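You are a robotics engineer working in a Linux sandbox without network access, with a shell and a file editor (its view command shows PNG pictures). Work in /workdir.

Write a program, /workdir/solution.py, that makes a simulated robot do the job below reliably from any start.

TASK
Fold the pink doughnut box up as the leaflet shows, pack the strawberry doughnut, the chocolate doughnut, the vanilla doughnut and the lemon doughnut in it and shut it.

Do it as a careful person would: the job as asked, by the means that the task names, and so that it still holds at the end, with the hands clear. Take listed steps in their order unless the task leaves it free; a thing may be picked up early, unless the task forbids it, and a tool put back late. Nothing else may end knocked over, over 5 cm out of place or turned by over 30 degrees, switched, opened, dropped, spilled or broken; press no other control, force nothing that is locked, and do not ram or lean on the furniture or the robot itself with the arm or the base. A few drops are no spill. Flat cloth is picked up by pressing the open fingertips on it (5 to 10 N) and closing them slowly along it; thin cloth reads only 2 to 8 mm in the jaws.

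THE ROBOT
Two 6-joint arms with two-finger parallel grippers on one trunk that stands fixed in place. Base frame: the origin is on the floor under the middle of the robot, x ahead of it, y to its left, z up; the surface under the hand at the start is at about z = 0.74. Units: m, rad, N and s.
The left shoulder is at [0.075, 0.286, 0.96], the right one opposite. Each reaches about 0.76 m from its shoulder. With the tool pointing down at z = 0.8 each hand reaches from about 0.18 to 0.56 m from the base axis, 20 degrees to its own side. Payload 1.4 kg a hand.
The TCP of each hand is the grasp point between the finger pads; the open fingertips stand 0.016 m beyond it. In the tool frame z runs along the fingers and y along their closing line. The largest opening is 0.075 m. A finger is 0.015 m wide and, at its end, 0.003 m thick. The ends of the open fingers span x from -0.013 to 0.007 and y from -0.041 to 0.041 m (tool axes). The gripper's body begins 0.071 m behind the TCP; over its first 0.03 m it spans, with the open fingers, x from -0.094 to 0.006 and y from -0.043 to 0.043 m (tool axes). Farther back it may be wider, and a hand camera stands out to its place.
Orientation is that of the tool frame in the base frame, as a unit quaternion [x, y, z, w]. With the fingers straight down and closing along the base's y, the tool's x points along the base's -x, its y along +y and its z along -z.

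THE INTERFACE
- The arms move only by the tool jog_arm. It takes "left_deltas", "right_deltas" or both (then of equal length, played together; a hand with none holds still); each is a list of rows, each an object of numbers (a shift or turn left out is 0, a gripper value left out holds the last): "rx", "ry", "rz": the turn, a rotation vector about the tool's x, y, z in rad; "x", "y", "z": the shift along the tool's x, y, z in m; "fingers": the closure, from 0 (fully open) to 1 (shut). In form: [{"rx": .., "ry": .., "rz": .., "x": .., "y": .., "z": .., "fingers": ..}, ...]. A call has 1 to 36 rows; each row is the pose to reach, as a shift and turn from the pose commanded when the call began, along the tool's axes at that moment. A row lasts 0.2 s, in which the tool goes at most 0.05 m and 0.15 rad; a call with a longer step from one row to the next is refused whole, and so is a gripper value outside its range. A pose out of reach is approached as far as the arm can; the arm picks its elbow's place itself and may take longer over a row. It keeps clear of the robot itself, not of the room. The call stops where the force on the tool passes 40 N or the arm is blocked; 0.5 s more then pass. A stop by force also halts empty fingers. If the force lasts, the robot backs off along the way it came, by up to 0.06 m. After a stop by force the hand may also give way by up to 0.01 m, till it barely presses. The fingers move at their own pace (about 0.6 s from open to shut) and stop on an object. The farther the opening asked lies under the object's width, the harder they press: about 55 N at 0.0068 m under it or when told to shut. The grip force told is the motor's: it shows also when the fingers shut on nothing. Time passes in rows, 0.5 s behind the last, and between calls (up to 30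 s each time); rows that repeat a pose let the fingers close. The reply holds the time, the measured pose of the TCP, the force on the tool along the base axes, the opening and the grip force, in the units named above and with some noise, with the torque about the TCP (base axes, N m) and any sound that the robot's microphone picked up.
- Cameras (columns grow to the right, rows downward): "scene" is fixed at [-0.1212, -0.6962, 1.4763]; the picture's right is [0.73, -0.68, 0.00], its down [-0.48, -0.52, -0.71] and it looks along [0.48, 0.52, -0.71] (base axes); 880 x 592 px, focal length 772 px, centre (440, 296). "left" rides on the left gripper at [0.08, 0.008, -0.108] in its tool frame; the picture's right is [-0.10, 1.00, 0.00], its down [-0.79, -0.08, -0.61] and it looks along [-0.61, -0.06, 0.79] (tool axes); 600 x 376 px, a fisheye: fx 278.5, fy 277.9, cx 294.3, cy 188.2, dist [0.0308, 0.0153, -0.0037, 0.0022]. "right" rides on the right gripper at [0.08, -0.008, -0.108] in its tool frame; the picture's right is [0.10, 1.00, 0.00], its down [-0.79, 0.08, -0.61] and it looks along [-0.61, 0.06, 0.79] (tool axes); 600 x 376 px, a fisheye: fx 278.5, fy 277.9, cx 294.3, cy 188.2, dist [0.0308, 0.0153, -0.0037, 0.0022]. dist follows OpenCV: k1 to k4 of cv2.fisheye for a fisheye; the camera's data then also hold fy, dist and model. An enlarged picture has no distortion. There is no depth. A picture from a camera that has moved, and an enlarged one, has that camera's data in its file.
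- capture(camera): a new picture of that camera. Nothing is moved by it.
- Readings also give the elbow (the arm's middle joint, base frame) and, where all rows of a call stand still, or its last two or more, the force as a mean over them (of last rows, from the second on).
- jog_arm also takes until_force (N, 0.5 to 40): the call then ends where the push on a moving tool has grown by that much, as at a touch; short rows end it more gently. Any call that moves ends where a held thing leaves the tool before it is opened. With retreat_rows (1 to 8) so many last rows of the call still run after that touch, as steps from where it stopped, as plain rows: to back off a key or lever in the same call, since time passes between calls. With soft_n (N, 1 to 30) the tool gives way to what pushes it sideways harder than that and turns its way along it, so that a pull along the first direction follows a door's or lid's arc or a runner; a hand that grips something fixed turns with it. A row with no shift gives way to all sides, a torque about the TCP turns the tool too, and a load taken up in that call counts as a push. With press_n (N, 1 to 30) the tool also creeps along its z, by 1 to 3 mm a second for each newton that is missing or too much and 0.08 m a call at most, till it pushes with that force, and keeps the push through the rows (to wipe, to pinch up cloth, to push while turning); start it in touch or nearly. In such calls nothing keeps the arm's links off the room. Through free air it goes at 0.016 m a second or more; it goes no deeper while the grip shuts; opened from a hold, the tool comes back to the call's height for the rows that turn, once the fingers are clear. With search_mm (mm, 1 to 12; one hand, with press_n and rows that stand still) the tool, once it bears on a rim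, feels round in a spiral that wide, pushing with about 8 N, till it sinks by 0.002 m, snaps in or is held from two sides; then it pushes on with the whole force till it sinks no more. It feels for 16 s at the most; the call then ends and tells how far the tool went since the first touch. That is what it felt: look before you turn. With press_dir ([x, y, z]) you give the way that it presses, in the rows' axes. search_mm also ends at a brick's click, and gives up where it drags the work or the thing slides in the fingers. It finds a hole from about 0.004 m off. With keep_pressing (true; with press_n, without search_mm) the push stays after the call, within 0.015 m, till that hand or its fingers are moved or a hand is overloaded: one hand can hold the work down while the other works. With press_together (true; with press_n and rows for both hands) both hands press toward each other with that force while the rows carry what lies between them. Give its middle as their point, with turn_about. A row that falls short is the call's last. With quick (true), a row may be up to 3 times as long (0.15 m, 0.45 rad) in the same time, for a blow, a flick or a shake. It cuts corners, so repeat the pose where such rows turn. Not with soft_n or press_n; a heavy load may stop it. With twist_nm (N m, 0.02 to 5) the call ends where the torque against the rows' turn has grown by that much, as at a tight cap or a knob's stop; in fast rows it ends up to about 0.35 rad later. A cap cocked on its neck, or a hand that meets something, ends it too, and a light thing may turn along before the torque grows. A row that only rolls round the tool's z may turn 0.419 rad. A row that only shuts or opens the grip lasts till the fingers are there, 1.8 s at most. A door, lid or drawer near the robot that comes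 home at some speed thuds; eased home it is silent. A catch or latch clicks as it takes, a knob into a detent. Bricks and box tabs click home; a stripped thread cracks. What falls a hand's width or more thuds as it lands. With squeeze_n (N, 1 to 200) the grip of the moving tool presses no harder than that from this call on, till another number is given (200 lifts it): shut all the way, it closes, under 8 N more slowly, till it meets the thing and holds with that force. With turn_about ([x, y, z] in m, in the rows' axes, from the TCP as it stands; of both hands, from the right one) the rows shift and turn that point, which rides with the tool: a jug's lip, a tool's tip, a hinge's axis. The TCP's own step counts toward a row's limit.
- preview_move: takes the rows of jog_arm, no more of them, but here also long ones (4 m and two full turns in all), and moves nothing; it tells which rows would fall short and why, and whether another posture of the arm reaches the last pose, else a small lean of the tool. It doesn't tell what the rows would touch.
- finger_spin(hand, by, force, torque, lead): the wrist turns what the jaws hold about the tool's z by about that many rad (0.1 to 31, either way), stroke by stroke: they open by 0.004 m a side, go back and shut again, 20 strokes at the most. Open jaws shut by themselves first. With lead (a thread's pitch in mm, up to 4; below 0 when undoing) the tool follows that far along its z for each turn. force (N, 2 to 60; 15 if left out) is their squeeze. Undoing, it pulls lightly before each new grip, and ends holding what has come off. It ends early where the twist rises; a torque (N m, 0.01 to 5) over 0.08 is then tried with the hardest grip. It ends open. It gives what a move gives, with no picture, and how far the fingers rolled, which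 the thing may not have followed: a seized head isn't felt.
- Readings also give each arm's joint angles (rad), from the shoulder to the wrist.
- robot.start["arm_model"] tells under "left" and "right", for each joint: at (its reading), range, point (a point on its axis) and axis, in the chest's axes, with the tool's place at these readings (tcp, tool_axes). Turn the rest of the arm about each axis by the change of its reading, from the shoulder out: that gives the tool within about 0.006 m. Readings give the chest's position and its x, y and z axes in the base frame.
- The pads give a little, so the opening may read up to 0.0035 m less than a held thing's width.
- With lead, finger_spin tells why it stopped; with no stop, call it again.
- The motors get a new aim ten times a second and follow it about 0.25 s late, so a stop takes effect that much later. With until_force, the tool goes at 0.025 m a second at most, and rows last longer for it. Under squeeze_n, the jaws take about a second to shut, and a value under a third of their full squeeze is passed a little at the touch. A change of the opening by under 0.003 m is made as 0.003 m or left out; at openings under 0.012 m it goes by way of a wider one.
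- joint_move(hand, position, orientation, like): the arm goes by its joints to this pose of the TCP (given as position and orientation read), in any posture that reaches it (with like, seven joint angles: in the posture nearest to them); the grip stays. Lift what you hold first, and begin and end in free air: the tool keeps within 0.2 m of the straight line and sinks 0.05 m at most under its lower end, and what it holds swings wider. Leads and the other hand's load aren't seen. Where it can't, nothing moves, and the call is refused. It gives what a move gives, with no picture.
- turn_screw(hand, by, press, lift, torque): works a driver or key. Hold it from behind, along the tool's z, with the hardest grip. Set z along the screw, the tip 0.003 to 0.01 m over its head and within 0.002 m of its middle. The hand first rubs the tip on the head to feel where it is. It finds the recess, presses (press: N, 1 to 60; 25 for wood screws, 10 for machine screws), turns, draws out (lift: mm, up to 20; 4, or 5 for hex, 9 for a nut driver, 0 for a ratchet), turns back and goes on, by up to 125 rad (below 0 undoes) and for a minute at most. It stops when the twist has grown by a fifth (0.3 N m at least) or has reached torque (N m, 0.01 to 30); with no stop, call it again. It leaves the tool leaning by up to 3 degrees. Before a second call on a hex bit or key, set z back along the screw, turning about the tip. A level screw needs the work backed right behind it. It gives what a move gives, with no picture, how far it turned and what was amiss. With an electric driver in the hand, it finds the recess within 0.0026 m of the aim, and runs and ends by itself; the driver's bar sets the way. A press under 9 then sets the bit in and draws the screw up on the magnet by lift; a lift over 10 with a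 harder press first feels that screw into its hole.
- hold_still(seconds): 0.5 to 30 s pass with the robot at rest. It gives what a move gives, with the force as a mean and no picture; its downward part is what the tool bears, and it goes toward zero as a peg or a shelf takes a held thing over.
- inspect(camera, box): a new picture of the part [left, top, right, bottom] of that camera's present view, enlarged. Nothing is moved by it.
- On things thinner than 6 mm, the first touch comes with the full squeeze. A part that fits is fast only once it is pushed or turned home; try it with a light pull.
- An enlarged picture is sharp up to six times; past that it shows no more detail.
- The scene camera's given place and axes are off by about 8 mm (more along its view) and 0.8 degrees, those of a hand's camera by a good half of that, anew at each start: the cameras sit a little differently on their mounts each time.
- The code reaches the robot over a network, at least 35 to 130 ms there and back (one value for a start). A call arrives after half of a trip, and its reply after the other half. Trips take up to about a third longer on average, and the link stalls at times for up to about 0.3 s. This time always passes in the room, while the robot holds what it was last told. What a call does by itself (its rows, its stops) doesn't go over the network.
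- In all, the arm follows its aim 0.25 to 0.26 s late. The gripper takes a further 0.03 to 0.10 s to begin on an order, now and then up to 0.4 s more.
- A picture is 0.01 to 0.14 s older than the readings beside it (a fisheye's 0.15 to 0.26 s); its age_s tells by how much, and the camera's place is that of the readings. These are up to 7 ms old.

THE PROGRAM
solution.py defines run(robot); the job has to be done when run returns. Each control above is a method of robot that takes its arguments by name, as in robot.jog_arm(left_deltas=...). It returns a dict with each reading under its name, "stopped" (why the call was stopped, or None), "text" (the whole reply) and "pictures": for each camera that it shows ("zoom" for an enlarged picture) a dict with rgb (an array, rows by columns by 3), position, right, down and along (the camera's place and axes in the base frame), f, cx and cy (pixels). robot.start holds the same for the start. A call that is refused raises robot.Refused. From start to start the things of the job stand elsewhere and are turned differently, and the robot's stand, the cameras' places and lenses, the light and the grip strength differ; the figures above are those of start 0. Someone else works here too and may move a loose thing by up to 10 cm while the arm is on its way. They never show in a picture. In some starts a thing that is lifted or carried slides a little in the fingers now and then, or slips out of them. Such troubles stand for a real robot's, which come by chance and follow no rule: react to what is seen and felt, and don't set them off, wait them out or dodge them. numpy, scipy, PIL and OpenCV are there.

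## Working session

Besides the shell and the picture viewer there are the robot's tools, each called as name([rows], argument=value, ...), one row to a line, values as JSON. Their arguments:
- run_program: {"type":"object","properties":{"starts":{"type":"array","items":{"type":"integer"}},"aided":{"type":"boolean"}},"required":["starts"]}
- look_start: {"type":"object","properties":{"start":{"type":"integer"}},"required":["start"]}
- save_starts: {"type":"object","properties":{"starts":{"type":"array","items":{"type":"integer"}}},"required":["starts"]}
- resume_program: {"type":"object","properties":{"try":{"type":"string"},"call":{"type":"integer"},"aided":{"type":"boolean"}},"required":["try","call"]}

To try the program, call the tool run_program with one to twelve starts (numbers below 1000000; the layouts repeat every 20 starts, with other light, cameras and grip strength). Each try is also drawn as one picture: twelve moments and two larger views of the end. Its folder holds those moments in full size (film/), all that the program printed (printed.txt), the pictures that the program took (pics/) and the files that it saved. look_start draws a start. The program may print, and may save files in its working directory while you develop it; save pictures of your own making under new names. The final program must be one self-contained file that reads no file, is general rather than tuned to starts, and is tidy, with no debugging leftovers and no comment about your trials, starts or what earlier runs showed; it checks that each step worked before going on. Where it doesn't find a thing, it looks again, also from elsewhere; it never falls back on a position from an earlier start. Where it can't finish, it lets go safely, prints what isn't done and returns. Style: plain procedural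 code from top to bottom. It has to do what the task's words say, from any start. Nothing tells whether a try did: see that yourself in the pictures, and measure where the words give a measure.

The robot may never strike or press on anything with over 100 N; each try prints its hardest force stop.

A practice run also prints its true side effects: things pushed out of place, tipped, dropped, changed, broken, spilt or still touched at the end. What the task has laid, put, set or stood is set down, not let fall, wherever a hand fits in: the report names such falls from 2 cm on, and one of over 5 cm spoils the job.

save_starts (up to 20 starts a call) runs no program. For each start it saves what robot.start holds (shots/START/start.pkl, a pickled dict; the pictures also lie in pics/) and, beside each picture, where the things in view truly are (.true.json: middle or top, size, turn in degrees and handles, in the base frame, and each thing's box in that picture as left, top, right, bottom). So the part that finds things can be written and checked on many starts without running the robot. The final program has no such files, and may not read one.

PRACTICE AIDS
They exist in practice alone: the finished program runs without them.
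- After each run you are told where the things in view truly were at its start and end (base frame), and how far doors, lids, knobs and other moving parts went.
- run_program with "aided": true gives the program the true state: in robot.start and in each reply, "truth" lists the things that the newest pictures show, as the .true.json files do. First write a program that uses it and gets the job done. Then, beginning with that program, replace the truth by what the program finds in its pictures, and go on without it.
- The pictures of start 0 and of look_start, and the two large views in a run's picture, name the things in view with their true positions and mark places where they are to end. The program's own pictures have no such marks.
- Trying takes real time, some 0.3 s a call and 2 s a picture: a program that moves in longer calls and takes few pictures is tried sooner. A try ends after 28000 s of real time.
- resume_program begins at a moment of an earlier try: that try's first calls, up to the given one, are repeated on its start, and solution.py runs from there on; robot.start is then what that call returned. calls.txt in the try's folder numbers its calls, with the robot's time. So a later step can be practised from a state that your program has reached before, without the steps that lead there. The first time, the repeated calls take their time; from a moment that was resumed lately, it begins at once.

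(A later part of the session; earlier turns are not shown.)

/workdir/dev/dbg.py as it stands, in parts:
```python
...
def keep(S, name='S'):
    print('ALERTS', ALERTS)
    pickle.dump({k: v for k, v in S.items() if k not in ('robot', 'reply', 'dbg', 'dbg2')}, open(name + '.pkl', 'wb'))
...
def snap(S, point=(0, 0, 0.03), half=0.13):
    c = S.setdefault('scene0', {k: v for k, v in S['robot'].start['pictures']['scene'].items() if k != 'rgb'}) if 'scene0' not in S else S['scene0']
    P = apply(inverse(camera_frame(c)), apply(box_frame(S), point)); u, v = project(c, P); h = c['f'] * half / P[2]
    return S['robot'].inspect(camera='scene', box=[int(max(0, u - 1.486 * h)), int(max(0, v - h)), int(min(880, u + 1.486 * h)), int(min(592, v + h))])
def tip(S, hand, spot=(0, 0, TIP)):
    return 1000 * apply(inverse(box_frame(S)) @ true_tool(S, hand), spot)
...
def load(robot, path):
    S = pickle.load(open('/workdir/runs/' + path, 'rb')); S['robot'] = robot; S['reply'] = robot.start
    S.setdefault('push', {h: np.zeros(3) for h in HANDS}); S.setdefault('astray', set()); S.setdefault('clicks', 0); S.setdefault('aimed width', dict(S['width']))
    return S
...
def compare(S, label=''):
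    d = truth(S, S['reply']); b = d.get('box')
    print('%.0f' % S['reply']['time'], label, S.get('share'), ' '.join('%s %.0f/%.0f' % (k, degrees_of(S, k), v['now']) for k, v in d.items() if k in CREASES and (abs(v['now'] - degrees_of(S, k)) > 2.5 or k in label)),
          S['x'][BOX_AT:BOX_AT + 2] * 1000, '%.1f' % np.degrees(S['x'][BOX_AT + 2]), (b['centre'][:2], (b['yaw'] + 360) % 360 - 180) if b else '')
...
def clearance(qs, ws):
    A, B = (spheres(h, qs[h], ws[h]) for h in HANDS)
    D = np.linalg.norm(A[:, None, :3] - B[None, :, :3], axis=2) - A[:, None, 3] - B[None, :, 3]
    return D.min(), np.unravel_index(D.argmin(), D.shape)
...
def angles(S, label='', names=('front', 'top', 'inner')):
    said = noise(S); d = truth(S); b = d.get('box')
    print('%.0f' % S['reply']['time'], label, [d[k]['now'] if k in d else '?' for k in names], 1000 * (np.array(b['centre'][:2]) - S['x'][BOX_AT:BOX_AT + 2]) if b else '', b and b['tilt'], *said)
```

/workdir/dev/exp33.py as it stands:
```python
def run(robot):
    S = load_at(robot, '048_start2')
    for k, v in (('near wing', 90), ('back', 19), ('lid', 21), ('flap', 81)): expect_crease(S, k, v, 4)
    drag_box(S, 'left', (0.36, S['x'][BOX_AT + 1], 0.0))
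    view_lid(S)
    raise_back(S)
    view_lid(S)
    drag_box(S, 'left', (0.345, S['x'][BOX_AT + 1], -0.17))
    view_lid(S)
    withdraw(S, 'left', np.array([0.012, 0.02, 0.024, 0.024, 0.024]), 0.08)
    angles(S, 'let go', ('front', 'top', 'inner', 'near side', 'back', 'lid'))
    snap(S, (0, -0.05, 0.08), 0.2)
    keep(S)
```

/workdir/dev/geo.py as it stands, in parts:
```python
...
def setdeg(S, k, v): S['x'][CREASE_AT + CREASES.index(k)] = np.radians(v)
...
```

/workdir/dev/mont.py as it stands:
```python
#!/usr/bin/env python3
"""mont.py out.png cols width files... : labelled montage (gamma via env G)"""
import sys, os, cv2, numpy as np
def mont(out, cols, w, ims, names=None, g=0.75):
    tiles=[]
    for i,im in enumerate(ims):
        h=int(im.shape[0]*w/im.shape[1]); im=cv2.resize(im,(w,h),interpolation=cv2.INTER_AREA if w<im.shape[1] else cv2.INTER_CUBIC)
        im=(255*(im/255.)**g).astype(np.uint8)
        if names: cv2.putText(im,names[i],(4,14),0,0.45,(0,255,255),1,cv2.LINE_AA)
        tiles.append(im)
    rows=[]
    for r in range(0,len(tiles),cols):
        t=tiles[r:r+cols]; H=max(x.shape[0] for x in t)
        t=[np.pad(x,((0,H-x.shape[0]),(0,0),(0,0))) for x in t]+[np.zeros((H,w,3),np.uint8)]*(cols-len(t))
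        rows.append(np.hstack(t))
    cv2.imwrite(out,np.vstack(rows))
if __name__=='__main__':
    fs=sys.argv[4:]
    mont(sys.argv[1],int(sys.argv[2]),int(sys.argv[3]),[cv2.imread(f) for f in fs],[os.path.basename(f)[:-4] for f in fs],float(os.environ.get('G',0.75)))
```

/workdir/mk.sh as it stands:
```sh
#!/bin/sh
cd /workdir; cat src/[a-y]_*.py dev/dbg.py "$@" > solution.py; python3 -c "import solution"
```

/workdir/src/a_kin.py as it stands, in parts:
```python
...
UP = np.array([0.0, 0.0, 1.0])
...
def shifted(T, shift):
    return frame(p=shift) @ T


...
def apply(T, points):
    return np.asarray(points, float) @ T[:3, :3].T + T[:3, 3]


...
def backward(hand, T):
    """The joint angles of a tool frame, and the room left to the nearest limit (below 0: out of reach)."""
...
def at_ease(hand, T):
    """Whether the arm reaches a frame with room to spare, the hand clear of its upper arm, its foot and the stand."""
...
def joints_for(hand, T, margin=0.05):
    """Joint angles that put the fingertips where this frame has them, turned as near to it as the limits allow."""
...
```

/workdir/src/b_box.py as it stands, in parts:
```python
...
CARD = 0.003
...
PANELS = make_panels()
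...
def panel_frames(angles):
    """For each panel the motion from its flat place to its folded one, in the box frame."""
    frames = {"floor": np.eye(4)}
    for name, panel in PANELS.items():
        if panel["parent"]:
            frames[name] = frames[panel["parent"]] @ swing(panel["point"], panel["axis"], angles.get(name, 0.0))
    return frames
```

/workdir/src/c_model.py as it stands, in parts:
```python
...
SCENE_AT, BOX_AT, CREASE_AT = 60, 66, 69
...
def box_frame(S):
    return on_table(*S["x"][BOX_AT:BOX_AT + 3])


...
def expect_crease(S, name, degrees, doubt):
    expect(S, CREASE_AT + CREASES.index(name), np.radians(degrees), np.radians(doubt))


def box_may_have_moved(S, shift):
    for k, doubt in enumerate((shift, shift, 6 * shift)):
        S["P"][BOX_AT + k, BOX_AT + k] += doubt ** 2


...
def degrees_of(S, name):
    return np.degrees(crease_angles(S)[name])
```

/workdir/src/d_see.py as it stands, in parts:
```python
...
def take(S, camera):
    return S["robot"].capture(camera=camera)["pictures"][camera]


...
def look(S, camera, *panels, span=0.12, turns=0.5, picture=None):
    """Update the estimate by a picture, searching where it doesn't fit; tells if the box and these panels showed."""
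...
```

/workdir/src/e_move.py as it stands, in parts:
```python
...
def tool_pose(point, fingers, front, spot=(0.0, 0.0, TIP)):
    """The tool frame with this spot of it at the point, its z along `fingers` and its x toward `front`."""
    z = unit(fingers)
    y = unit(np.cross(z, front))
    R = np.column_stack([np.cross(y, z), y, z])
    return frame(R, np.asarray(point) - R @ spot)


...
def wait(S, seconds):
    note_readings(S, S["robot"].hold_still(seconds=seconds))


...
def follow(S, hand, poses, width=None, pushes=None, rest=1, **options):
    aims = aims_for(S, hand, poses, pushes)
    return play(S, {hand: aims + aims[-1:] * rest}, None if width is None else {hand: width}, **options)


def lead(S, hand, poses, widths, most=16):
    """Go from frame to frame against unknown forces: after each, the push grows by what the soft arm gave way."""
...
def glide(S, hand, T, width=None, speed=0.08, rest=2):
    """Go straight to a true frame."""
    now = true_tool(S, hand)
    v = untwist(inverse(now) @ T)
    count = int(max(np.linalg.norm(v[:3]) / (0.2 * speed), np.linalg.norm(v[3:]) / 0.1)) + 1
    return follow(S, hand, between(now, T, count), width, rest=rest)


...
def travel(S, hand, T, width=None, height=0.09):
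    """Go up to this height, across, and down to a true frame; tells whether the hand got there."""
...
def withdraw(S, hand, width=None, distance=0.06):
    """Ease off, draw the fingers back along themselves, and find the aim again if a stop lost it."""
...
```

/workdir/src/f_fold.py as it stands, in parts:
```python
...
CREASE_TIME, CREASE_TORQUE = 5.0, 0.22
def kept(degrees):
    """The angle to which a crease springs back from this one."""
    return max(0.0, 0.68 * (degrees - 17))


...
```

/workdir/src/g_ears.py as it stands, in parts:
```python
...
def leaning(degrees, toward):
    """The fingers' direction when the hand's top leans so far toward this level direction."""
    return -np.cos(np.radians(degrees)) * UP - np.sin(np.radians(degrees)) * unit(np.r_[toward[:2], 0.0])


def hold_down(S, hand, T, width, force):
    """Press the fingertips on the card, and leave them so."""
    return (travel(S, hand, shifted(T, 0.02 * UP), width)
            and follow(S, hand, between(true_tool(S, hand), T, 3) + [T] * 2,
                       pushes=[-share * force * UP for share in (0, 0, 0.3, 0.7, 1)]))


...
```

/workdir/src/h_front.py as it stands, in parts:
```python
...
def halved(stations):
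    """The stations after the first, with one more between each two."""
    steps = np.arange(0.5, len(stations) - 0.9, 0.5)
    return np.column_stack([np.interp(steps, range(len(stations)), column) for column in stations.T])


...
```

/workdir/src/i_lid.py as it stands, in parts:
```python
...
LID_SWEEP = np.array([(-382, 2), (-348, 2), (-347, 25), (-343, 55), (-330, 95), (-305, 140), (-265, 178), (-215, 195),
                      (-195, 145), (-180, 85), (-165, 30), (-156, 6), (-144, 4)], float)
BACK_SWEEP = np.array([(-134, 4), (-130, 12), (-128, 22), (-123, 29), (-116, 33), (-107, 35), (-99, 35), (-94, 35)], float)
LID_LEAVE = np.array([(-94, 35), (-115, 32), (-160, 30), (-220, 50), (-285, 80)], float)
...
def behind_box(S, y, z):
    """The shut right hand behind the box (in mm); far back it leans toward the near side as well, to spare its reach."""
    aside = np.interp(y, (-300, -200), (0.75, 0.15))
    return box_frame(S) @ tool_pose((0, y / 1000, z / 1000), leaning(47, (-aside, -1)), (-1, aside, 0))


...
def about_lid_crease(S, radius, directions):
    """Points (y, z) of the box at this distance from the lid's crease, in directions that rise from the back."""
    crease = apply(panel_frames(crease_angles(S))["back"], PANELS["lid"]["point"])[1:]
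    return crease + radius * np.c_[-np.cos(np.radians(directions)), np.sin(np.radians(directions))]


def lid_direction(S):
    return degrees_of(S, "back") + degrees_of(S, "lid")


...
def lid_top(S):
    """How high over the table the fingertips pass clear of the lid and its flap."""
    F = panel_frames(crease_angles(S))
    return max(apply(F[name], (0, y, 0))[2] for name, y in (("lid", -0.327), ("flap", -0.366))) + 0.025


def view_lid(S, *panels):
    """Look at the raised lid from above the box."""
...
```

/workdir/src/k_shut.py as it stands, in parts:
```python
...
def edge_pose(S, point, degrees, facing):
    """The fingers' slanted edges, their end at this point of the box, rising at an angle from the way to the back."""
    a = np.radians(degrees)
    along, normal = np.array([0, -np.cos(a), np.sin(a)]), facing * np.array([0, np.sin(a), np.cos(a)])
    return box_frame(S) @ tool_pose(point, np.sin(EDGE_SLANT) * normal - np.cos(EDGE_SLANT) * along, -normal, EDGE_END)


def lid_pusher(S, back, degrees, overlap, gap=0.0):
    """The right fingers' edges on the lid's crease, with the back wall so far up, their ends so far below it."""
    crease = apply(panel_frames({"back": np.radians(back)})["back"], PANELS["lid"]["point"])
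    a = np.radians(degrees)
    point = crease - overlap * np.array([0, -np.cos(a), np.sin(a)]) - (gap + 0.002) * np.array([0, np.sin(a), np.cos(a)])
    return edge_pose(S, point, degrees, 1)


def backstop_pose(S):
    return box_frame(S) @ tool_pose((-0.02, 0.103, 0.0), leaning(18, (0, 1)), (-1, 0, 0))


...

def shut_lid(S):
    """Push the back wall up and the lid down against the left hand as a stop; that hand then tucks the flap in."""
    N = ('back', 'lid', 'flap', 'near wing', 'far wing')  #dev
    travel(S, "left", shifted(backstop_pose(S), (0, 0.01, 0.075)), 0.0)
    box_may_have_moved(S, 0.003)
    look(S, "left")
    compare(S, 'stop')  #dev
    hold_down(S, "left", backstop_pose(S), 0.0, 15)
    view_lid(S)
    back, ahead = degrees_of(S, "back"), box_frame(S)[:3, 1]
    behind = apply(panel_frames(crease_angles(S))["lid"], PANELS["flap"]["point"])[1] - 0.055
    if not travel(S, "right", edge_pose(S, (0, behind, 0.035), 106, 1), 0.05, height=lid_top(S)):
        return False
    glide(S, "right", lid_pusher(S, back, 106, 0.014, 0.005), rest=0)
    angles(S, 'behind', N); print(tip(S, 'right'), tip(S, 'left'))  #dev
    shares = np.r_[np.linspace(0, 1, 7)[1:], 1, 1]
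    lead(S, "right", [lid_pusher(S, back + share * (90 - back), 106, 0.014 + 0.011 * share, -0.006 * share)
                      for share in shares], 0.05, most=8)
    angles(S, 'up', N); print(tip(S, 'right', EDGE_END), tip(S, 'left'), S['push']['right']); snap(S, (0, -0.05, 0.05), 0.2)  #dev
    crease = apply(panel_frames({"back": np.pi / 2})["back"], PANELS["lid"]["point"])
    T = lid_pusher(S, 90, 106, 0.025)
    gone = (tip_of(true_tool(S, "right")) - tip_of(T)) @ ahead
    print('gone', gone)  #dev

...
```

resume_program(try="048_start2", call=381, aided=true)

```text
start 2: the program ran to its end; ended at 817 s after 34 calls; force stops 0; side effects: none; picture: runs/050_start2/film.png
truly, at the start (base frame, m): pink doughnut box middle [0.439, -0.141, 0.741], turned 176.0 degrees; strawberry doughnut middle [0.399, 0.247, 0.755], turned 175.0 degrees; pink doughnut box inside top [0.439, -0.143, 0.743], turned 176.0 degrees; chocolate doughnut middle [0.392, 0.162, 0.755], turned -114.0 degrees; vanilla doughnut middle [0.484, 0.241, 0.754], turned -44.0 degrees; lemon doughnut middle [0.477, 0.156, 0.755], turned 25.0 degrees; pink doughnut box right side middle [0.324, -0.133, 0.741], turned to 0.0 degrees (shut 90.0, open 0.0); doughnut tray middle [0.438, 0.201, 0.745], turned -94.0 degrees; pink doughnut box right front ear middle [0.333, -0.01, 0.741], turned to -0.0 degrees (shut 90.0, open 0.0); pink doughnut box right back ear middle [0.315, -0.252, 0.741], turned to 0.0 degrees (shut 90.0, open 0.0); pink doughnut box inner wall middle [0.452, 0.034, 0.741], turned to 0.0 degrees (shut 90.0, open 0.0); pink doughnut box front wall middle [0.448, -0.021, 0.741], turned to -0.0 degrees (shut 90.0, open 0.0); pink doughnut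 box wall top middle [0.45, 0.007, 0.741], turned to 0.0 degrees (shut 90.0, open 0.0); pink doughnut box back wall middle [0.43, -0.261, 0.741], turned to 0.0 degrees (shut 90.0, open 0.0); pink doughnut box left side middle [0.555, -0.149, 0.741], turned to 0.0 degrees (shut 90.0, open 0.0); pink doughnut box right lid wing middle [0.316, -0.372, 0.741], turned to 0.0 degrees (shut 90.0, open 0.0)
truly, at the end (base frame, m): pink doughnut box middle [0.342, -0.145, 0.741], turned 171.0 degrees; strawberry doughnut middle [0.399, 0.247, 0.755], turned 175.0 degrees; pink doughnut box inside top [0.342, -0.147, 0.743], turned 171.0 degrees; chocolate doughnut middle [0.392, 0.162, 0.755], turned -114.0 degrees; vanilla doughnut middle [0.484, 0.241, 0.754], turned -44.0 degrees; lemon doughnut middle [0.477, 0.156, 0.755], turned 25.0 degrees; pink doughnut box wall top middle [0.357, -0.053, 0.79], turned to 75.5 degrees (shut 90.0, open 0.0); pink doughnut box inner wall middle [0.356, -0.056, 0.768], turned to 103.4 degrees (shut 90.0, open 0.0); pink doughnut box front wall middle [0.357, -0.049, 0.766], turned to 89.6 degrees (shut 90.0, open 0.0); pink doughnut box right front ear middle [0.295, -0.043, 0.766], turned to 89.6 degrees (shut 90.0, open 0.0); pink doughnut box lid flap middle [0.313, -0.325, 0.954], turned to 80.2 degrees (shut 90.0, open 0.0); pink doughnut box right side middle [0.251, -0.13, 0.766], turned to 88.7 degrees (shut 90.0, open 0.0); pink doughnut box left side middle [0.433, -0.16, 0.766], turned to 88.7 degrees (shut 90.0, open 0.0); pink doughnut box right lid wing middle [0.232, -0.278, 0.869], turned to 89.9 degrees (shut 90.0, open 0.0); pink doughnut box lid middle [0.315, -0.309, 0.859], turned to 26.9 degrees (shut 90.0,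 open 0.0); pink doughnut box right back ear middle [0.263, -0.227, 0.766], turned to 89.7 degrees (shut 90.0, open 0.0)
truly, parts that move: pink doughnut box right side turns from 90 (shut) to 0 (open) degrees: 0 at the start, 0 to 88.7 on the way, 88.7 at the end; pink doughnut box right front ear turns from 90 (shut) to 0 (open) degrees: -0 at the start, -0 to 89.9 on the way, 89.6 at the end; pink doughnut box right back ear turns from 90 (shut) to 0 (open) degrees: 0 at the start, 0 to 90 on the way, 89.7 at the end; pink doughnut box inner wall turns from 90 (shut) to 0 (open) degrees: 0 at the start, 0 to 103.4 on the way, 103.4 at the end; pink doughnut box front wall turns from 90 (shut) to 0 (open) degrees: -0 at the start, -0 to 90.4 on the way, 89.6 at the end; pink doughnut box wall top turns from 90 (shut) to 0 (open) degrees: 0 at the start, 0 to 77.2 on the way, 75.5 at the end; pink doughnut box back wall turns from 90 (shut) to 0 (open) degrees: 0 at the start, 0 to 90.5 on the way, 90.5 at the end; pink doughnut box left side turns from 90 (shut) to 0 (open) degrees: 0 at the start, 0 to 88.7 on the way, 88.7 at the end
resumed at 768.0 768.0
772 lid back  near 0.90 112/116 inner 100/103 near wing 77/90 [ 361.9 -145.5] 1.5 ([0.359, -0.142], 2.0)
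777 behind near 0.90 112/116 inner 100/103 near wing 77/90 [ 363.8 -145.5] 0.4 ([0.359, -0.142], 1.0)
780 tipped [89.7, '?', 21.2, 80.6] [-4.8  3.5] 0
785 under [89.7, 28.7, 27.6, '?'] [-4.8  3.5] 0
[   1.5 -148.5    5.4]
790 level [90.3, 40.0, 28.5, '?'] [-4.8  3.5] 0
[   4.5 -127.9   21.6]
801 up [90.3, 90.5, 19.4, '?'] [-4.8  3.5] 0
[  1.5 -97.5  35.1] [-2.4  3.3  0.7]
804 rest [90.3, '?', 27.1, 80.2] [-4.8  3.5] 0
809 lid back  near 0.71 106/148 inner 100/103 near wing 77/90 lid 26/27 [ 363.8 -147. ] 0.9 ([0.359, -0.142], 1.0)
814 lid back  near 0.74 106/139 inner 100/103 near wing 77/90 lid 28/27 [ 347.2 -149.8] -9.6 ([0.342, -0.145], -9.0)
816 let go [89.6, 75.5, 103.4, 88.7, '?', 26.9] [-5.2  4.8] 0
ALERTS []
```

```bash
cd /workdir && ls runs/050_start2/pics | tail -20; tail -3 runs/050_start2/calls.txt | cut -c1-200; python3 dev/mont.py m.png 2 700 $(ls runs/050_start2/pics/*zoom*.png | tail -2) $(ls runs/050_start2/pics/*right*.png | tail -2)
```

```text
449_scene.json
449_scene.png
452_scene.json
452_scene.png
457_scene.json
457_scene.png
465_scene.json
465_scene.png
466_zoom.json
466_zoom.png
468_scene.json
468_scene.png
470_right.json
470_right.png
473_right.json
473_right.png
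475_scene.json
475_scene.png
476_zoom.json
476_zoom.png
413 816.2 s jog_arm
414 816.4 s capture
415 816.5 s inspect
```

View /workdir/m.png

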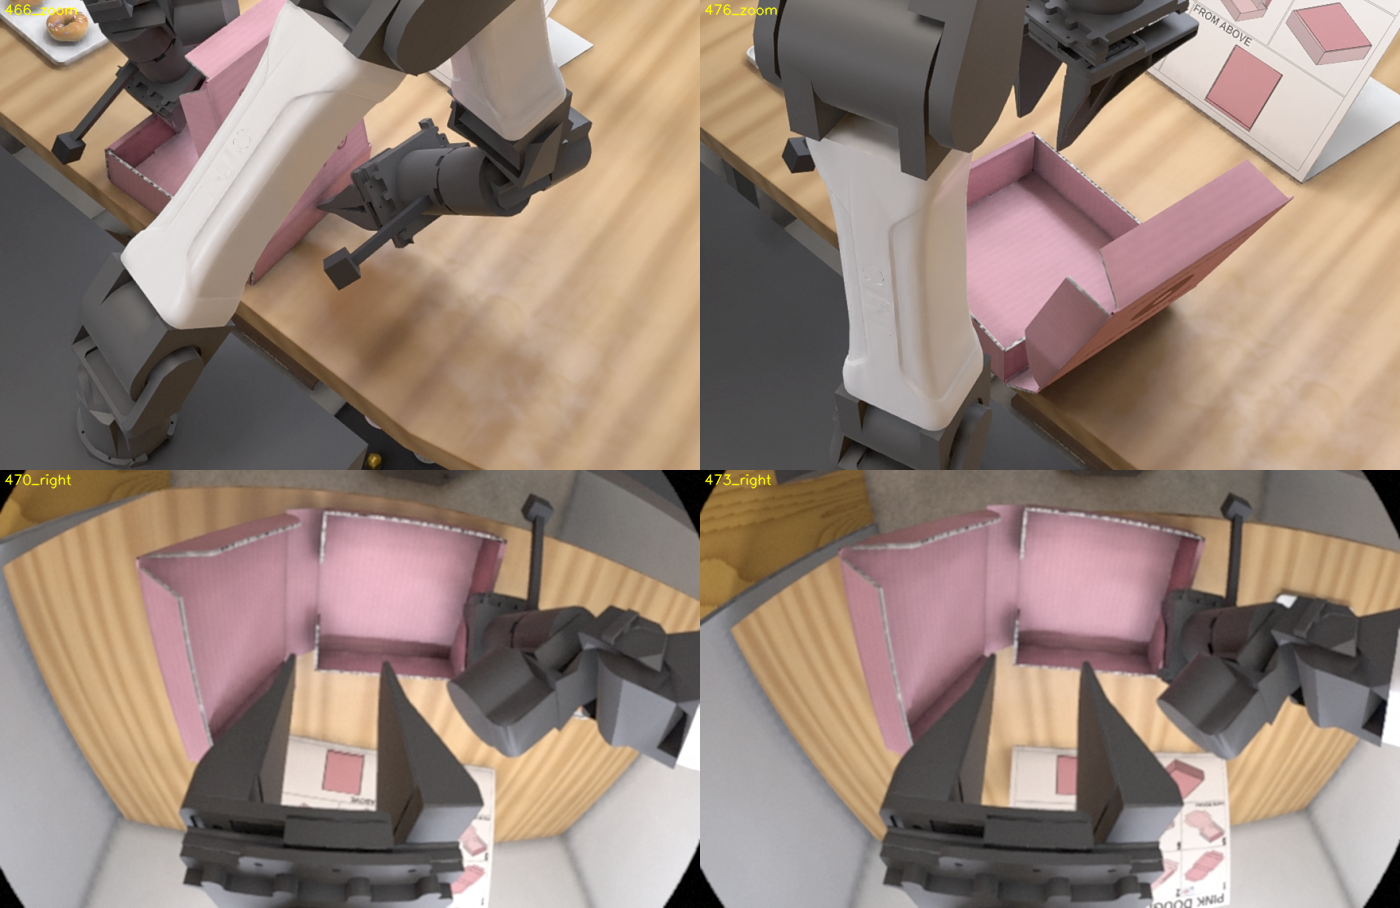

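```bash
cd /workdir && python3 - <<'E'
p='src/i_lid.py'; s=open(p).read()
s=s.replace('''    aside = np.interp(y, (-300, -200), (0.75, 0.15))
    return box_frame(S) @ tool_pose((0, y / 1000, z / 1000), leaning(47, (-aside, -1)), (-1, aside, 0))''','''    aside, lean = np.interp(y, (-300, -200), (0.75, 0.15)), np.interp(z, (40, 150), (47, 30))
    return box_frame(S) @ tool_pose((0, y / 1000, z / 1000), leaning(lean, (-aside, -1)), (-1, aside, 0))''')
open(p,'w').write(s)
E
./mk.sh dev/exp33.py
cat > a.py <<'E'
from dev.geo import *
for place in ((0.345,-0.14,-0.17),(0.345,-0.14,0),(0.36,-0.14,0),(0.36,-0.205,0),(0.345,-0.205,0),(0.345,-0.205,-0.17),(0.33,-0.205,0), (0.37,-0.205,-0.17),(0.37,-0.205,-0.1)):
    S=mk(*place[:2],back=19,lid=21); S['x'][BOX_AT+2]=place[2]
    way=1000*np.r_[about_lid_crease(S,0.225,[28]),about_lid_crease(S,0.16,np.linspace(28,70,4))]
    way=np.r_[way,LID_SWEEP[-4:],BACK_SWEEP,LID_LEAVE]
    f=lambda Ts:''.join('.' if at_ease('right',T) else 'r' if backward('right',T)[1]<0.07 else 'b' for T in Ts)
    print(place,f([behind_box(S,*w) for w in way]),f([behind_box(S,*w) for w in LID_SWEEP]),end=' ')
    setdeg(S,'back',40)
    print(f([behind_box(S,*p) for p in 1000*about_lid_crease(S,0.08,np.linspace(40,120,8))]), f([edge_pose(S,(0,y,0.025),106,1) for y in (-0.25,-0.22,-0.19,-0.16)]))
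E
python3 a.py
```

```text
(0.345, -0.14, -0.17) .....................b bbbb......... ........ r...
(0.345, -0.14, 0) ...................... ............. ........ rr..
(0.36, -0.14, 0) ...................... ............. ........ rr..
(0.36, -0.205, 0) ...................... ............. ........ rrrr
(0.345, -0.205, 0) ...................... ............. ........ rrrr
(0.345, -0.205, -0.17) .....................b bbbb......... ........ rrr.
(0.33, -0.205, 0) ...................... ............. ........ rrrr
(0.37, -0.205, -0.17) ...................... b............ ........ rr..
(0.37, -0.205, -0.1) ...................... ............. ........ rrr.
```

```bash
cd /workdir && python3 - <<'E'
p='src/k_shut.py'; s=open(p).read()
old=s[s.index('def shut_lid(S):'):s.index("    shares = np.r_[np.linspace(0, 1, 7)")]
new='''def stand_lid(S):
    """Push the lid forward from behind and let its crease set, so that it stands nearly upright."""
    way = 1000 * about_lid_crease(S, 0.08, np.linspace(lid_direction(S) - 25, 118, 9))
    if not (travel(S, "right", behind_box(S, way[0, 0] - 90, 45), 0.0, height=lid_top(S))
            and glide(S, "right", behind_box(S, *way[0]), rest=0)
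            and follow(S, "right", [behind_box(S, *station) for station in way[1:]])):
        return False
    wait(S, CREASE_TIME)
    angles(S, 'stood', ('back', 'lid')); snap(S, (0, -0.05, 0.08), 0.2)  #dev
    expect_crease(S, "lid", kept(118 - degrees_of(S, "back")), 8)
    return follow(S, "right", [behind_box(S, *station) for station in way[::-1]], rest=0)


def shut_lid(S):
    """Push the back wall up and the lid down against the left hand as a stop; that hand then tucks the flap in."""
    N = ('back', 'lid', 'flap', 'near wing', 'far wing')  #dev
    travel(S, "left", shifted(backstop_pose(S), (0, 0.01, 0.075)), 0.0)
    box_may_have_moved(S, 0.003)
    look(S, "left")
    compare(S, 'stop')  #dev
    hold_down(S, "left", backstop_pose(S), 0.0, 15)
    view_lid(S)
    stand_lid(S)
    angles(S, 'standing', N)  #dev
    back, ahead = degrees_of(S, "back"), box_frame(S)[:3, 1]
    glide(S, "right", lid_pusher(S, back, 106, 0.014, 0.07), 0.05)
    angles(S, 'near', N)  #dev
    glide(S, "right", lid_pusher(S, back, 106, 0.014, 0.005), rest=0)
    angles(S, 'behind', N); print(tip(S, 'right'), tip(S, 'left'))  #dev
'''
open(p,'w').write(s.replace(old,new))
E
cat > dev/exp34.py <<'E'
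def run(robot):
    S = load(robot, '050_start2/S.pkl')
    expect_crease(S, 'near wing', 90, 1)
    shut_lid(S)
    travel(S, 'right', tool_pose((0.3, -0.4, 0.95), -UP, (-1, -0.3, 0)))
    angles(S, 'end', ('front', 'top', 'inner', 'near side', 'back', 'lid', 'flap')); snap(S, (0, 0, 0.03), 0.13)
    keep(S)
E
./mk.sh dev/exp34.py
```

```text
(no output)
```

resume_program(try="050_start2", call=415, aided=true)

```text
start 2: the program ran to its end; ended at 907 s after 68 calls; force stops 0; side effects: none; picture: runs/051_start2/film.png
truly, at the start (base frame, m): pink doughnut box middle [0.439, -0.141, 0.741], turned 176.0 degrees; strawberry doughnut middle [0.399, 0.247, 0.755], turned 175.0 degrees; pink doughnut box inside top [0.439, -0.143, 0.743], turned 176.0 degrees; chocolate doughnut middle [0.392, 0.162, 0.755], turned -114.0 degrees; vanilla doughnut middle [0.484, 0.241, 0.754], turned -44.0 degrees; lemon doughnut middle [0.477, 0.156, 0.755], turned 25.0 degrees; pink doughnut box right side middle [0.324, -0.133, 0.741], turned to 0.0 degrees (shut 90.0, open 0.0); doughnut tray middle [0.438, 0.201, 0.745], turned -94.0 degrees; pink doughnut box right front ear middle [0.333, -0.01, 0.741], turned to -0.0 degrees (shut 90.0, open 0.0); pink doughnut box right back ear middle [0.315, -0.252, 0.741], turned to 0.0 degrees (shut 90.0, open 0.0); pink doughnut box inner wall middle [0.452, 0.034, 0.741], turned to 0.0 degrees (shut 90.0, open 0.0); pink doughnut box front wall middle [0.448, -0.021, 0.741], turned to -0.0 degrees (shut 90.0, open 0.0); pink doughnut box wall top middle [0.45, 0.007, 0.741], turned to 0.0 degrees (shut 90.0, open 0.0); pink doughnut box back wall middle [0.43, -0.261, 0.741], turned to 0.0 degrees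 (shut 90.0, open 0.0); pink doughnut box left side middle [0.555, -0.149, 0.741], turned to 0.0 degrees (shut 90.0, open 0.0); pink doughnut box right lid wing middle [0.316, -0.372, 0.741], turned to 0.0 degrees (shut 90.0, open 0.0)
truly, at the end (base frame, m): pink doughnut box middle [0.351, -0.107, 0.741], turned 178.0 degrees; strawberry doughnut middle [0.399, 0.247, 0.755], turned 175.0 degrees; chocolate doughnut middle [0.392, 0.162, 0.755], turned -114.0 degrees; pink doughnut box wall top middle [0.355, -0.014, 0.79], turned to 75.5 degrees (shut 90.0, open 0.0); pink doughnut box front wall middle [0.355, -0.011, 0.766], turned to 89.6 degrees (shut 90.0, open 0.0); pink doughnut box inner wall middle [0.355, -0.018, 0.768], turned to 103.4 degrees (shut 90.0, open 0.0); pink doughnut box right front ear middle [0.292, -0.012, 0.766], turned to 89.6 degrees (shut 90.0, open 0.0); pink doughnut box right side middle [0.259, -0.104, 0.766], turned to 89.0 degrees (shut 90.0, open 0.0); doughnut tray middle [0.438, 0.201, 0.745], turned -94.0 degrees; pink doughnut box lid middle [0.347, -0.206, 0.867], turned to 54.5 degrees (shut 90.0, open 0.0); pink doughnut box lid flap middle [0.349, -0.165, 0.969], turned to 26.0 degrees (shut 90.0, open 0.0); pink doughnut box right lid wing middle [0.261, -0.183, 0.865], turned to 89.7 degrees (shut 90.0, open 0.0); pink doughnut box left lid wing middle [0.435, -0.19, 0.865], turned to 91.4 degrees (shut 90.0, open 0.0); pink doughnut box right back ear middle [0.283, -0.199, 0.766], turned to 88.0 degrees (shut 90.0, open 0.0); pink doughnut box back wall middle [0.347, -0.219, 0.761], turned to 52.8 degrees (shut 90.0, open 0.0); doughnut box leaflet middle [0.744, -0.088, 0.873], turned -99.0 degrees
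truly, parts that move: pink doughnut box right side turns from 90 (shut) to 0 (open) degrees: 0 at the start, 0 to 89 on the way, 89 at the end; pink doughnut box right front ear turns from 90 (shut) to 0 (open) degrees: -0 at the start, -0 to 89.9 on the way, 89.6 at the end; pink doughnut box right back ear turns from 90 (shut) to 0 (open) degrees: 0 at the start, 0 to 92.9 on the way, 88 at the end; pink doughnut box inner wall turns from 90 (shut) to 0 (open) degrees: 0 at the start, 0 to 103.9 on the way, 103.4 at the end; pink doughnut box front wall turns from 90 (shut) to 0 (open) degrees: -0 at the start, -0 to 90.5 on the way, 89.6 at the end; pink doughnut box wall top turns from 90 (shut) to 0 (open) degrees: 0 at the start, 0 to 77.2 on the way, 75.5 at the end; pink doughnut box back wall turns from 90 (shut) to 0 (open) degrees: 0 at the start, 0 to 90.7 on the way, 52.8 at the end; pink doughnut box left side turns from 90 (shut) to 0 (open) degrees: 0 at the start, 0 to 89 on the way, 89 at the end
820 stop near 0.93 top 77/76 inner 100/103 [ 343.9 -149.4] -9.3 ([0.342, -0.145], -9.0)
826 lid back  near 0.86 195/210 inner 101/103 lid 28/27 [ 347.  -149.3] -9.5 ([0.342, -0.145], -9.0)
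841 stood [69.0, 36.4] [-5.   7.3] 0
844 standing [44.8, 28.6, 80.2, 89.9, 91.7] [-5.   7.3] 0
849 near [45.1, 28.7, '?', 89.9, 91.7] [-5.   7.3] 0
850 behind [63.2, 36.3, '?', '?', 91.7] [-5.   7.3] 0
[  -0.3 -153.3   19.8] [-27.1 102.1   1.9]
857 up [86.0, 34.8, '?', '?', 91.7] [-5.   7.3] 0
[ -0.6 -98.9  26.4] [-27.1 102.3   1.9] [ 1.9  1.7 -3.6]
gone 0.006400574594107147
859 125 [90.5, 43.4, '?', '?', 91.7] [-5.   7.3] 1
[ -0.7 -99.8  31.1]
861 138 [90.6, 57.6, 80.2, '?', '?'] [-6.   7.3] 0
[  -3.9 -105.    31.3]
863 150 [90.7, 67.2, 86.2, '?', '?'] [-4.   7.3] 0
[  -9.3 -102.    38.7]
865 162 [90.6, 77.7, 78.6, '?', '?'] [-3.   7.3] 0
[  -9.4 -102.8   41.9]
travel missed by [-36.   -2.9 -11.2] time: 868.3
left_position: [0.334, -0.0046, 0.7986]
left_orientation: [0.07, 0.991, -0.105, -0.038]
left_wrist_force: [-3.9, 3.5, -0.2]
left_torque: [-0.1, 0.01, 0.0]
left_grip_width: 0.0503
left_grip
876 lid flap back near lid 0.90 7/10 back 87/90 top 78/75 flap 80/79 inner 100/104 lid 81/78 [ 345.7 -140.8] -7.0 ([0.343, -0.138], -7.0)
884 tucked [90.5, 77.7, 79.8, 89.9, '?'] [-3.7 -3.2] 0
[ 2.6 88.5 55.9] [ 0.2 -2.9 -0.8]
TEXT ['rightm can: row 1 (row 1: the arm would meet the other arm; short by 0.013 m and 0.035 rad)']
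886 in [90.5, 77.7, 79.8, 89.9, '?'] [-3.7 -3.2] 0
[ -11.2 -109.3   45.8]
895 down [90.6, 88.0, 3.9, 89.7, '?'] [ 5.3 20.8] 0
[  0.5 -82.1  71.6]
TEXT ['rightm can: row 3 (row 3: the arm would meet the other arm; short by 0.012 m and 0.0 rad)']
901 free [90.5, 87.1, 25.7, 89.7, '?'] [ 5.3 32.8] 0
TEXT ['rightm can: row 2 (row 2: the arm would meet the other arm; short by 0.014 m and 0.035 rad)']
907 end [89.6, 75.5, 103.4, 89.0, '?', 54.5, 26.0] [ 5.3 33.8] 0
ALERTS ['868 stopped in row 5 (left hand): the arm was blocked (hand on something o', '886 short', '897 short', '902 short']
```

```bash
cd /workdir && python3 dev/mont.py m.png 3 520 $(ls runs/051_start2/pics/*zoom*.png | tail -5) $(ls runs/051_start2/pics/*left*.png | tail -5 | head -4); grep -a "blocked" runs/051_start2/printed.txt | cut -c1-400; python3 - <<'E'
import pickle
L=pickle.load(open('/workdir/runs/051_start2/log.pkl','rb'))
for e in L:
    if e['reply'].get('stopped'): print(e['reply']['time'], e['reply']['stopped'])
E
```

```text
ALERTS ['868 stopped in row 5 (left hand): the arm was blocked (hand on something o', '886 short', '897 short', '902 short']
868.3 stopped in row 5 (left hand): the arm was blocked (hand on something outside); the commanded pose is now the measured one
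```

View /workdir/m.png

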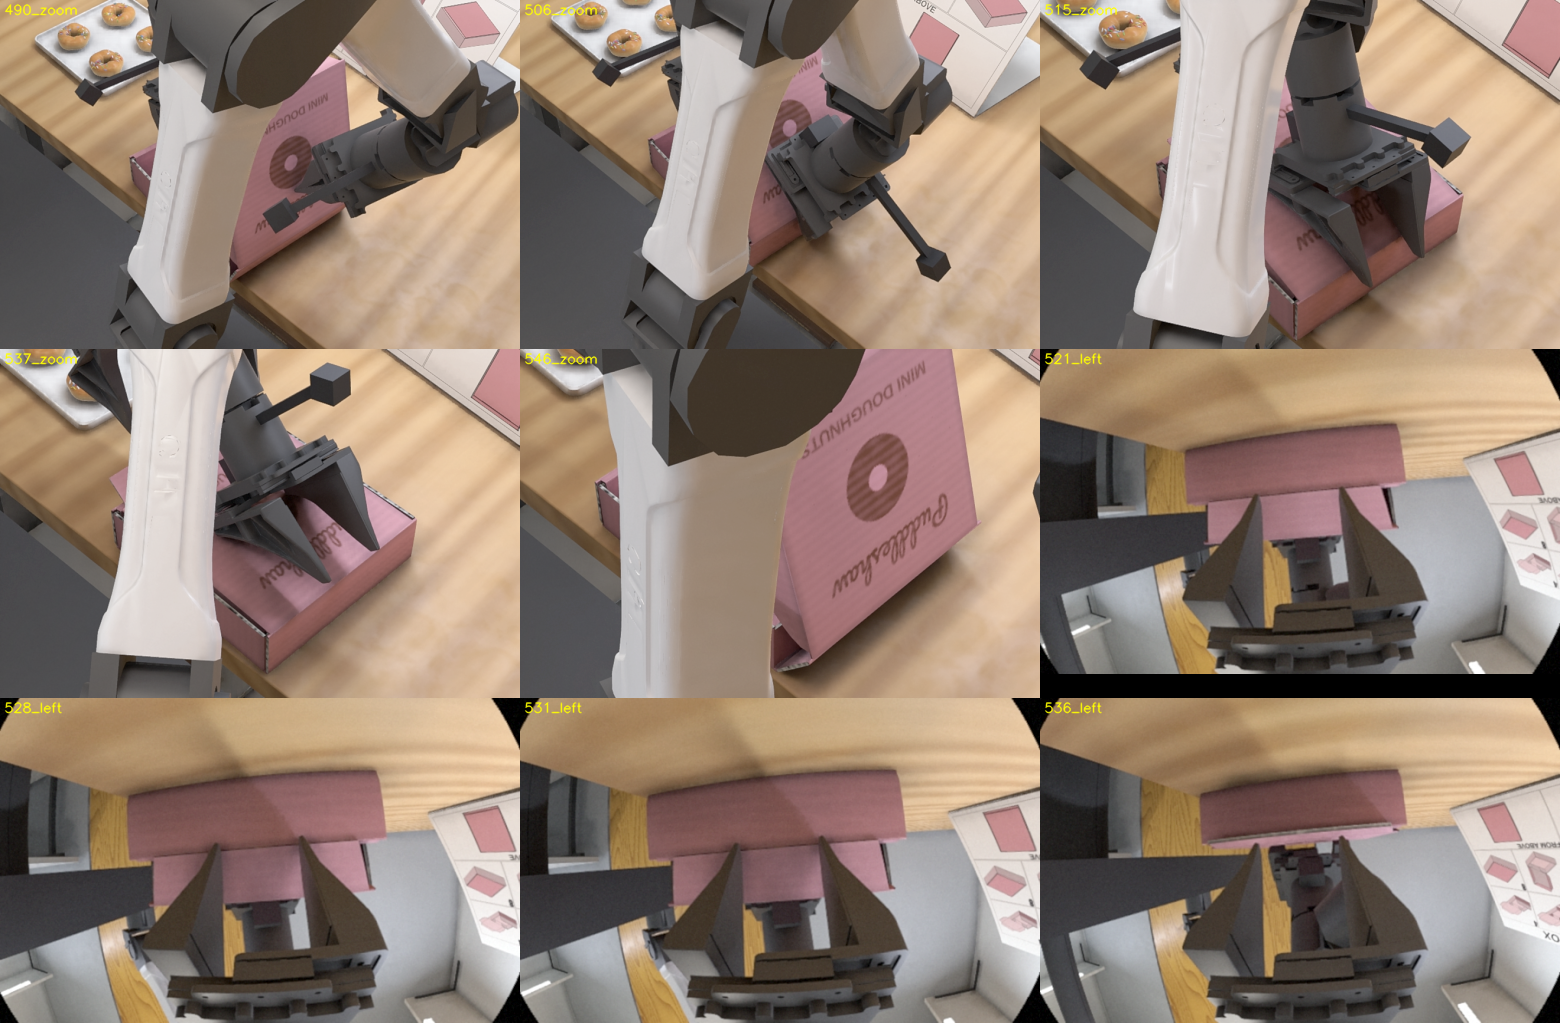

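```bash
cd /workdir && cp src/k_shut.py dev/old_shut.txt && cat > src/k_shut.py <<'E'


# ---------------------------------------------------------------- shutting the lid

# The angles of the back wall and of the lid while a fingertip brings the lid down till its flap meets the front wall.
LID_CLOSING = np.array([(48, 28), (65, 36), (82, 43), (91, 50), (92, 60), (92, 69), (92, 76)], float)
# The left fingertips' y and z in mm while they tuck the flap in.
TUCK = np.array([(108, 64), (100, 63), (94, 62), (89, 61), (84, 60), (81, 58), (81, 56)], float)


def on_lid(S, back, lid, out=0.055):
    """The shut right fingertips on the lid's outer face, so far from its crease."""
    F = panel_frames({"back": np.radians(back), "lid": np.radians(lid)})["lid"]
    point = apply(F, PANELS["lid"]["point"] + (0, -out, -CARD))
    return box_frame(S) @ tool_pose(point, leaning(np.interp(back + lid, (100, 165), (45, 22)), (-0.15, -1)), (-1, 0.15, 0))


def at_front(S, y, z):
    """The shut left hand before the front wall (in mm)."""
    return box_frame(S) @ tool_pose((0, y / 1000, z / 1000), leaning(np.interp(z, (0, 50), (20, 35)), (0, 1)), (-1, 0, 0))


def shut_lid(S):
    """Push the back wall up and the lid down against the left hand as a stop; that hand then tucks the flap in."""
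    N = ('back', 'lid', 'flap', 'near wing', 'far wing')  #dev
    travel(S, "left", at_front(S, 113, 75), 0.0)
    box_may_have_moved(S, 0.003)
    look(S, "left")
    compare(S, 'stop')  #dev
    hold_down(S, "left", at_front(S, 104, 0), 0.0, 15)
    view_lid(S)
    ahead = box_frame(S)[:3, 1]
    first = on_lid(S, degrees_of(S, "back") - 12, degrees_of(S, "lid") - 5)
    if not (travel(S, "right", shifted(first, -0.09 * ahead), 0.0, height=lid_top(S)) and glide(S, "right", first, rest=0)):
        return False
    for stations in (halved(LID_CLOSING)[:4], halved(LID_CLOSING)[4:8], halved(LID_CLOSING)[8:]):
        lead(S, "right", [on_lid(S, *station) for station in stations], 0.0, most=8)
        angles(S, stations[-1], N); print(tip(S, 'right'), S['push']['right'])  #dev

    def press_lid(lid, *forces):
        return follow(S, "right", [on_lid(S, 92, lid)] * len(forces), pushes=[2 * ahead - force * UP for force in forces])

    press_lid(78, 6, 9)
    angles(S, 'landed', N); print(tip(S, 'right'), tip(S, 'left')); snap(S, (0, 0, 0.05), 0.15)  #dev
    follow(S, "left", [at_front(S, *station) for station in ((104, 0), (112, 8), (122, 30), (125, 55), (120, 64))], rest=2)
    for name, degrees, doubt in (("back", 89, 1.5), ("lid", 78, 3)):
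        expect_crease(S, name, degrees, doubt)
    box_may_have_moved(S, 0.004)
    look(S, "left", "lid")
    compare(S, 'lid flap back')  #dev
    for stations in (TUCK[:3], TUCK[3:5], TUCK[5:]):
        lead(S, "left", [at_front(S, *station) for station in stations], 0.0, most=8)
        angles(S, stations[-1], N); print(tip(S, 'left'), S['push']['left'])  #dev
    take(S, 'left')  #dev
    press_lid(84, 12, 16, 20)
    angles(S, 'in', N); print(tip(S, 'right')); take(S, 'left')  #dev
    follow(S, "left", [at_front(S, *station) for station in ((88, 58), (105, 64), (130, 75))])
    press_lid(92, 20, 22, 22)
    wait(S, CREASE_TIME)
    angles(S, 'down', N); print(tip(S, 'right')); take(S, 'left'); snap(S, (0, 0, 0.05), 0.15)  #dev
    withdraw(S, "right")
    wait(S, 3)
    angles(S, 'free', N); take(S, 'left')  #dev
    return True
E
./mk.sh dev/exp34.py
cat > a.py <<'E'
from dev.geo import *
for place in ((0.345,-0.14,-0.17),(0.345,-0.14,0),(0.36,-0.14,0),(0.36,-0.205,0),(0.345,-0.205,0),(0.345,-0.205,-0.17),(0.33,-0.205,0), (0.37,-0.205,-0.17),(0.37,-0.205,-0.1)):
    S=mk(*place[:2],back=19,lid=21); S['x'][BOX_AT+2]=place[2]
    f=lambda Ts,h='right':''.join('.' if at_ease(h,T) else 'r' if backward(h,T)[1]<0.07 else 'b' for T in Ts)
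    print(place,f([shifted(on_lid(S,30,22),(0,-0.09,0))]+[on_lid(S,*s) for s in LID_CLOSING]),f([at_front(S,*s) for s in [(113,75),(104,0),(122,30),(125,55)]+list(TUCK)],'left'),
      '%.0f %.0f'%tuple(1000*clearance({'left':joints_for('left',at_front(S,*s)),'right':joints_for('right',on_lid(S,92,84))},{'left':0,'right':0})[0] for s in ((104,0),(81,56))))
E
python3 a.py
```

```text
(0.345, -0.14, -0.17) ........ ........... 118 114
(0.345, -0.14, 0) ........ ........... 118 114
(0.36, -0.14, 0) ........ ........... 118 114
(0.36, -0.205, 0) r....... ........... 118 114
(0.345, -0.205, 0) ........ ........... 118 114
(0.345, -0.205, -0.17) ........ ........... 118 114
(0.33, -0.205, 0) ........ ........... 118 114
(0.37, -0.205, -0.17) ........ ........... 118 114
(0.37, -0.205, -0.1) ........ ........... 118 114
```

resume_program(try="050_start2", call=415, aided=true)

```text
start 2: the program ran to its end; ended at 874 s after 55 calls; force stops 0; side effects: none; picture: runs/052_start2/film.png
truly, at the start (base frame, m): pink doughnut box middle [0.439, -0.141, 0.741], turned 176.0 degrees; strawberry doughnut middle [0.399, 0.247, 0.755], turned 175.0 degrees; pink doughnut box inside top [0.439, -0.143, 0.743], turned 176.0 degrees; chocolate doughnut middle [0.392, 0.162, 0.755], turned -114.0 degrees; vanilla doughnut middle [0.484, 0.241, 0.754], turned -44.0 degrees; lemon doughnut middle [0.477, 0.156, 0.755], turned 25.0 degrees; pink doughnut box right side middle [0.324, -0.133, 0.741], turned to 0.0 degrees (shut 90.0, open 0.0); doughnut tray middle [0.438, 0.201, 0.745], turned -94.0 degrees; pink doughnut box right front ear middle [0.333, -0.01, 0.741], turned to -0.0 degrees (shut 90.0, open 0.0); pink doughnut box right back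 ear middle [0.315, -0.252, 0.741], turned to 0.0 degrees (shut 90.0, open 0.0); pink doughnut box inner wall middle [0.452, 0.034, 0.741], turned to 0.0 degrees (shut 90.0, open 0.0); pink doughnut box front wall middle [0.448, -0.021, 0.741], turned to -0.0 degrees (shut 90.0, open 0.0); pink doughnut box wall top middle [0.45, 0.007, 0.741], turned to 0.0 degrees (shut 90.0, open 0.0); pink doughnut box back wall middle [0.43, -0.261, 0.741], turned to 0.0 degrees (shut 90.0, open 0.0); pink doughnut box left side middle [0.555, -0.149, 0.741], turned to 0.0 degrees (shut 90.0, open 0.0); pink doughnut box right lid wing middle [0.316, -0.372, 0.741], turned to 0.0 degrees (shut 90.0, open 0.0)
truly, at the end (base frame, m): pink doughnut box middle [0.344, -0.134, 0.741], turned 170.0 degrees; strawberry doughnut middle [0.399, 0.247, 0.755], turned 175.0 degrees; pink doughnut box inside top [0.343, -0.136, 0.743], turned 170.0 degrees; chocolate doughnut middle [0.392, 0.162, 0.755], turned -114.0 degrees; vanilla doughnut middle [0.484, 0.241, 0.754], turned -44.0 degrees; lemon doughnut middle [0.477, 0.156, 0.755], turned 25.0 degrees; pink doughnut box wall top middle [0.36, -0.042, 0.79], turned to 75.0 degrees (shut 90.0, open 0.0); pink doughnut box front wall middle [0.36, -0.039, 0.766], turned to 89.6 degrees (shut 90.0, open 0.0); pink doughnut box inner wall middle [0.359, -0.046, 0.768], turned to 103.9 degrees (shut 90.0, open 0.0); pink doughnut box right side middle [0.253, -0.119, 0.766], turned to 89.0 degrees (shut 90.0, open 0.0); pink doughnut box left side middle [0.434, -0.15, 0.766], turned to 89.0 degrees (shut 90.0, open 0.0); pink doughnut box lid middle [0.327, -0.232, 0.867], turned to 54.4 degrees (shut 90.0, open 0.0); pink doughnut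 box lid flap middle [0.334, -0.189, 0.966], turned to 39.4 degrees (shut 90.0, open 0.0); pink doughnut box right lid wing middle [0.244, -0.198, 0.865], turned to 89.9 degrees (shut 90.0, open 0.0); pink doughnut box left lid wing middle [0.415, -0.228, 0.865], turned to 91.7 degrees (shut 90.0, open 0.0); doughnut tray middle [0.438, 0.201, 0.745], turned -94.0 degrees
truly, parts that move: pink doughnut box right side turns from 90 (shut) to 0 (open) degrees: 0 at the start, 0 to 89 on the way, 89 at the end; pink doughnut box right front ear turns from 90 (shut) to 0 (open) degrees: -0 at the start, -0 to 89.6 on the way, 89.6 at the end; pink doughnut box right back ear turns from 90 (shut) to 0 (open) degrees: 0 at the start, 0 to 90.2 on the way, 88 at the end; pink doughnut box inner wall turns from 90 (shut) to 0 (open) degrees: 0 at the start, 0 to 103.9 on the way, 103.9 at the end; pink doughnut box front wall turns from 90 (shut) to 0 (open) degrees: -0 at the start, -0 to 90.5 on the way, 89.6 at the end; pink doughnut box wall top turns from 90 (shut) to 0 (open) degrees: 0 at the start, 0 to 75.5 on the way, 75 at the end; pink doughnut box back wall turns from 90 (shut) to 0 (open) degrees: 0 at the start, 0 to 90.6 on the way, 70.2 at the end; pink doughnut box left side turns from 90 (shut) to 0 (open) degrees: 0 at the start, 0 to 89 on the way, 89 at the end
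820 stop near 0.98 top 77/76 inner 100/103 [ 345.1 -148.4] -9.2 ([0.342, -0.145], -9.0)
826 lid back  near 0.86 198/206 inner 100/103 lid 27/27 [ 346.6 -148. ] -9.3 ([0.342, -0.145], -9.0)
837 [82. 43.] [79.2, 41.5, 80.2, 89.9, 91.7] [-2.6 11. ] 0
[ -1.  -72.2  98.7] [ 1.5  0.9 -2.1]
840 [92. 60.] [90.2, 55.6, 80.2, 89.9, 91.7] [-2.6 11. ] 0
[  1.5 -46.5  81.2] [ 1.5  1.1 -3.8]
844 [92. 76.] [90.5, 62.2, 80.2, 89.9, 91.7] [-2.6 11. ] 0
[  1.2 -43.5  74.4] [ 2.   2.6 -7.3]
845 landed [90.5, 65.1, 80.7, 89.9, 91.7] [-2.6 11. ] 0
[  0.7 -43.1  71.3] [ -5.3 105.3   1.5]
848 lid flap back near 0.99 103/103 flap 80/72 lid 81/80 inner 100/103 back 90/90 [ 347.4 -143. ] -9.3 ([0.343, -0.138], -9.0)
851 [94. 62.] [90.5, 80.3, 71.3, 89.9, 91.7] [-4.4  5. ] 0
[-0.1 96.9 61.2] [ 0.4 -0.5 -0.1]
853 [84. 60.] [90.1, 81.8, 68.3, 89.9, 91.7] [-4.4  3. ] 0
[ 0.9 94.5 58. ] [ 0.6 -1.9 -0.8]
854 [81. 56.] [90.1, 81.9, 68.1, 89.9, 91.7] [-4.4  3. ] 0
[ 0.4 94.1 57.9] [ 0.9 -4.6 -2.1]
856 in [90.2, 84.3, 57.7, 89.9, 91.7] [-4.4  3. ] 0
[ -3.4 -49.5  54.1]
865 down [90.6, 87.6, 17.0, 89.9, 91.7] [-4.4  3. ] 0
[ -3.2 -48.8  50.5]
871 free [70.2, 57.9, 39.4, 89.9, 91.7] [-4.4  9. ] 0
874 end [89.6, 75.0, 103.9, 89.0, '?', 54.4, 39.4] [-3.4  9. ] 0
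ALERTS []
```

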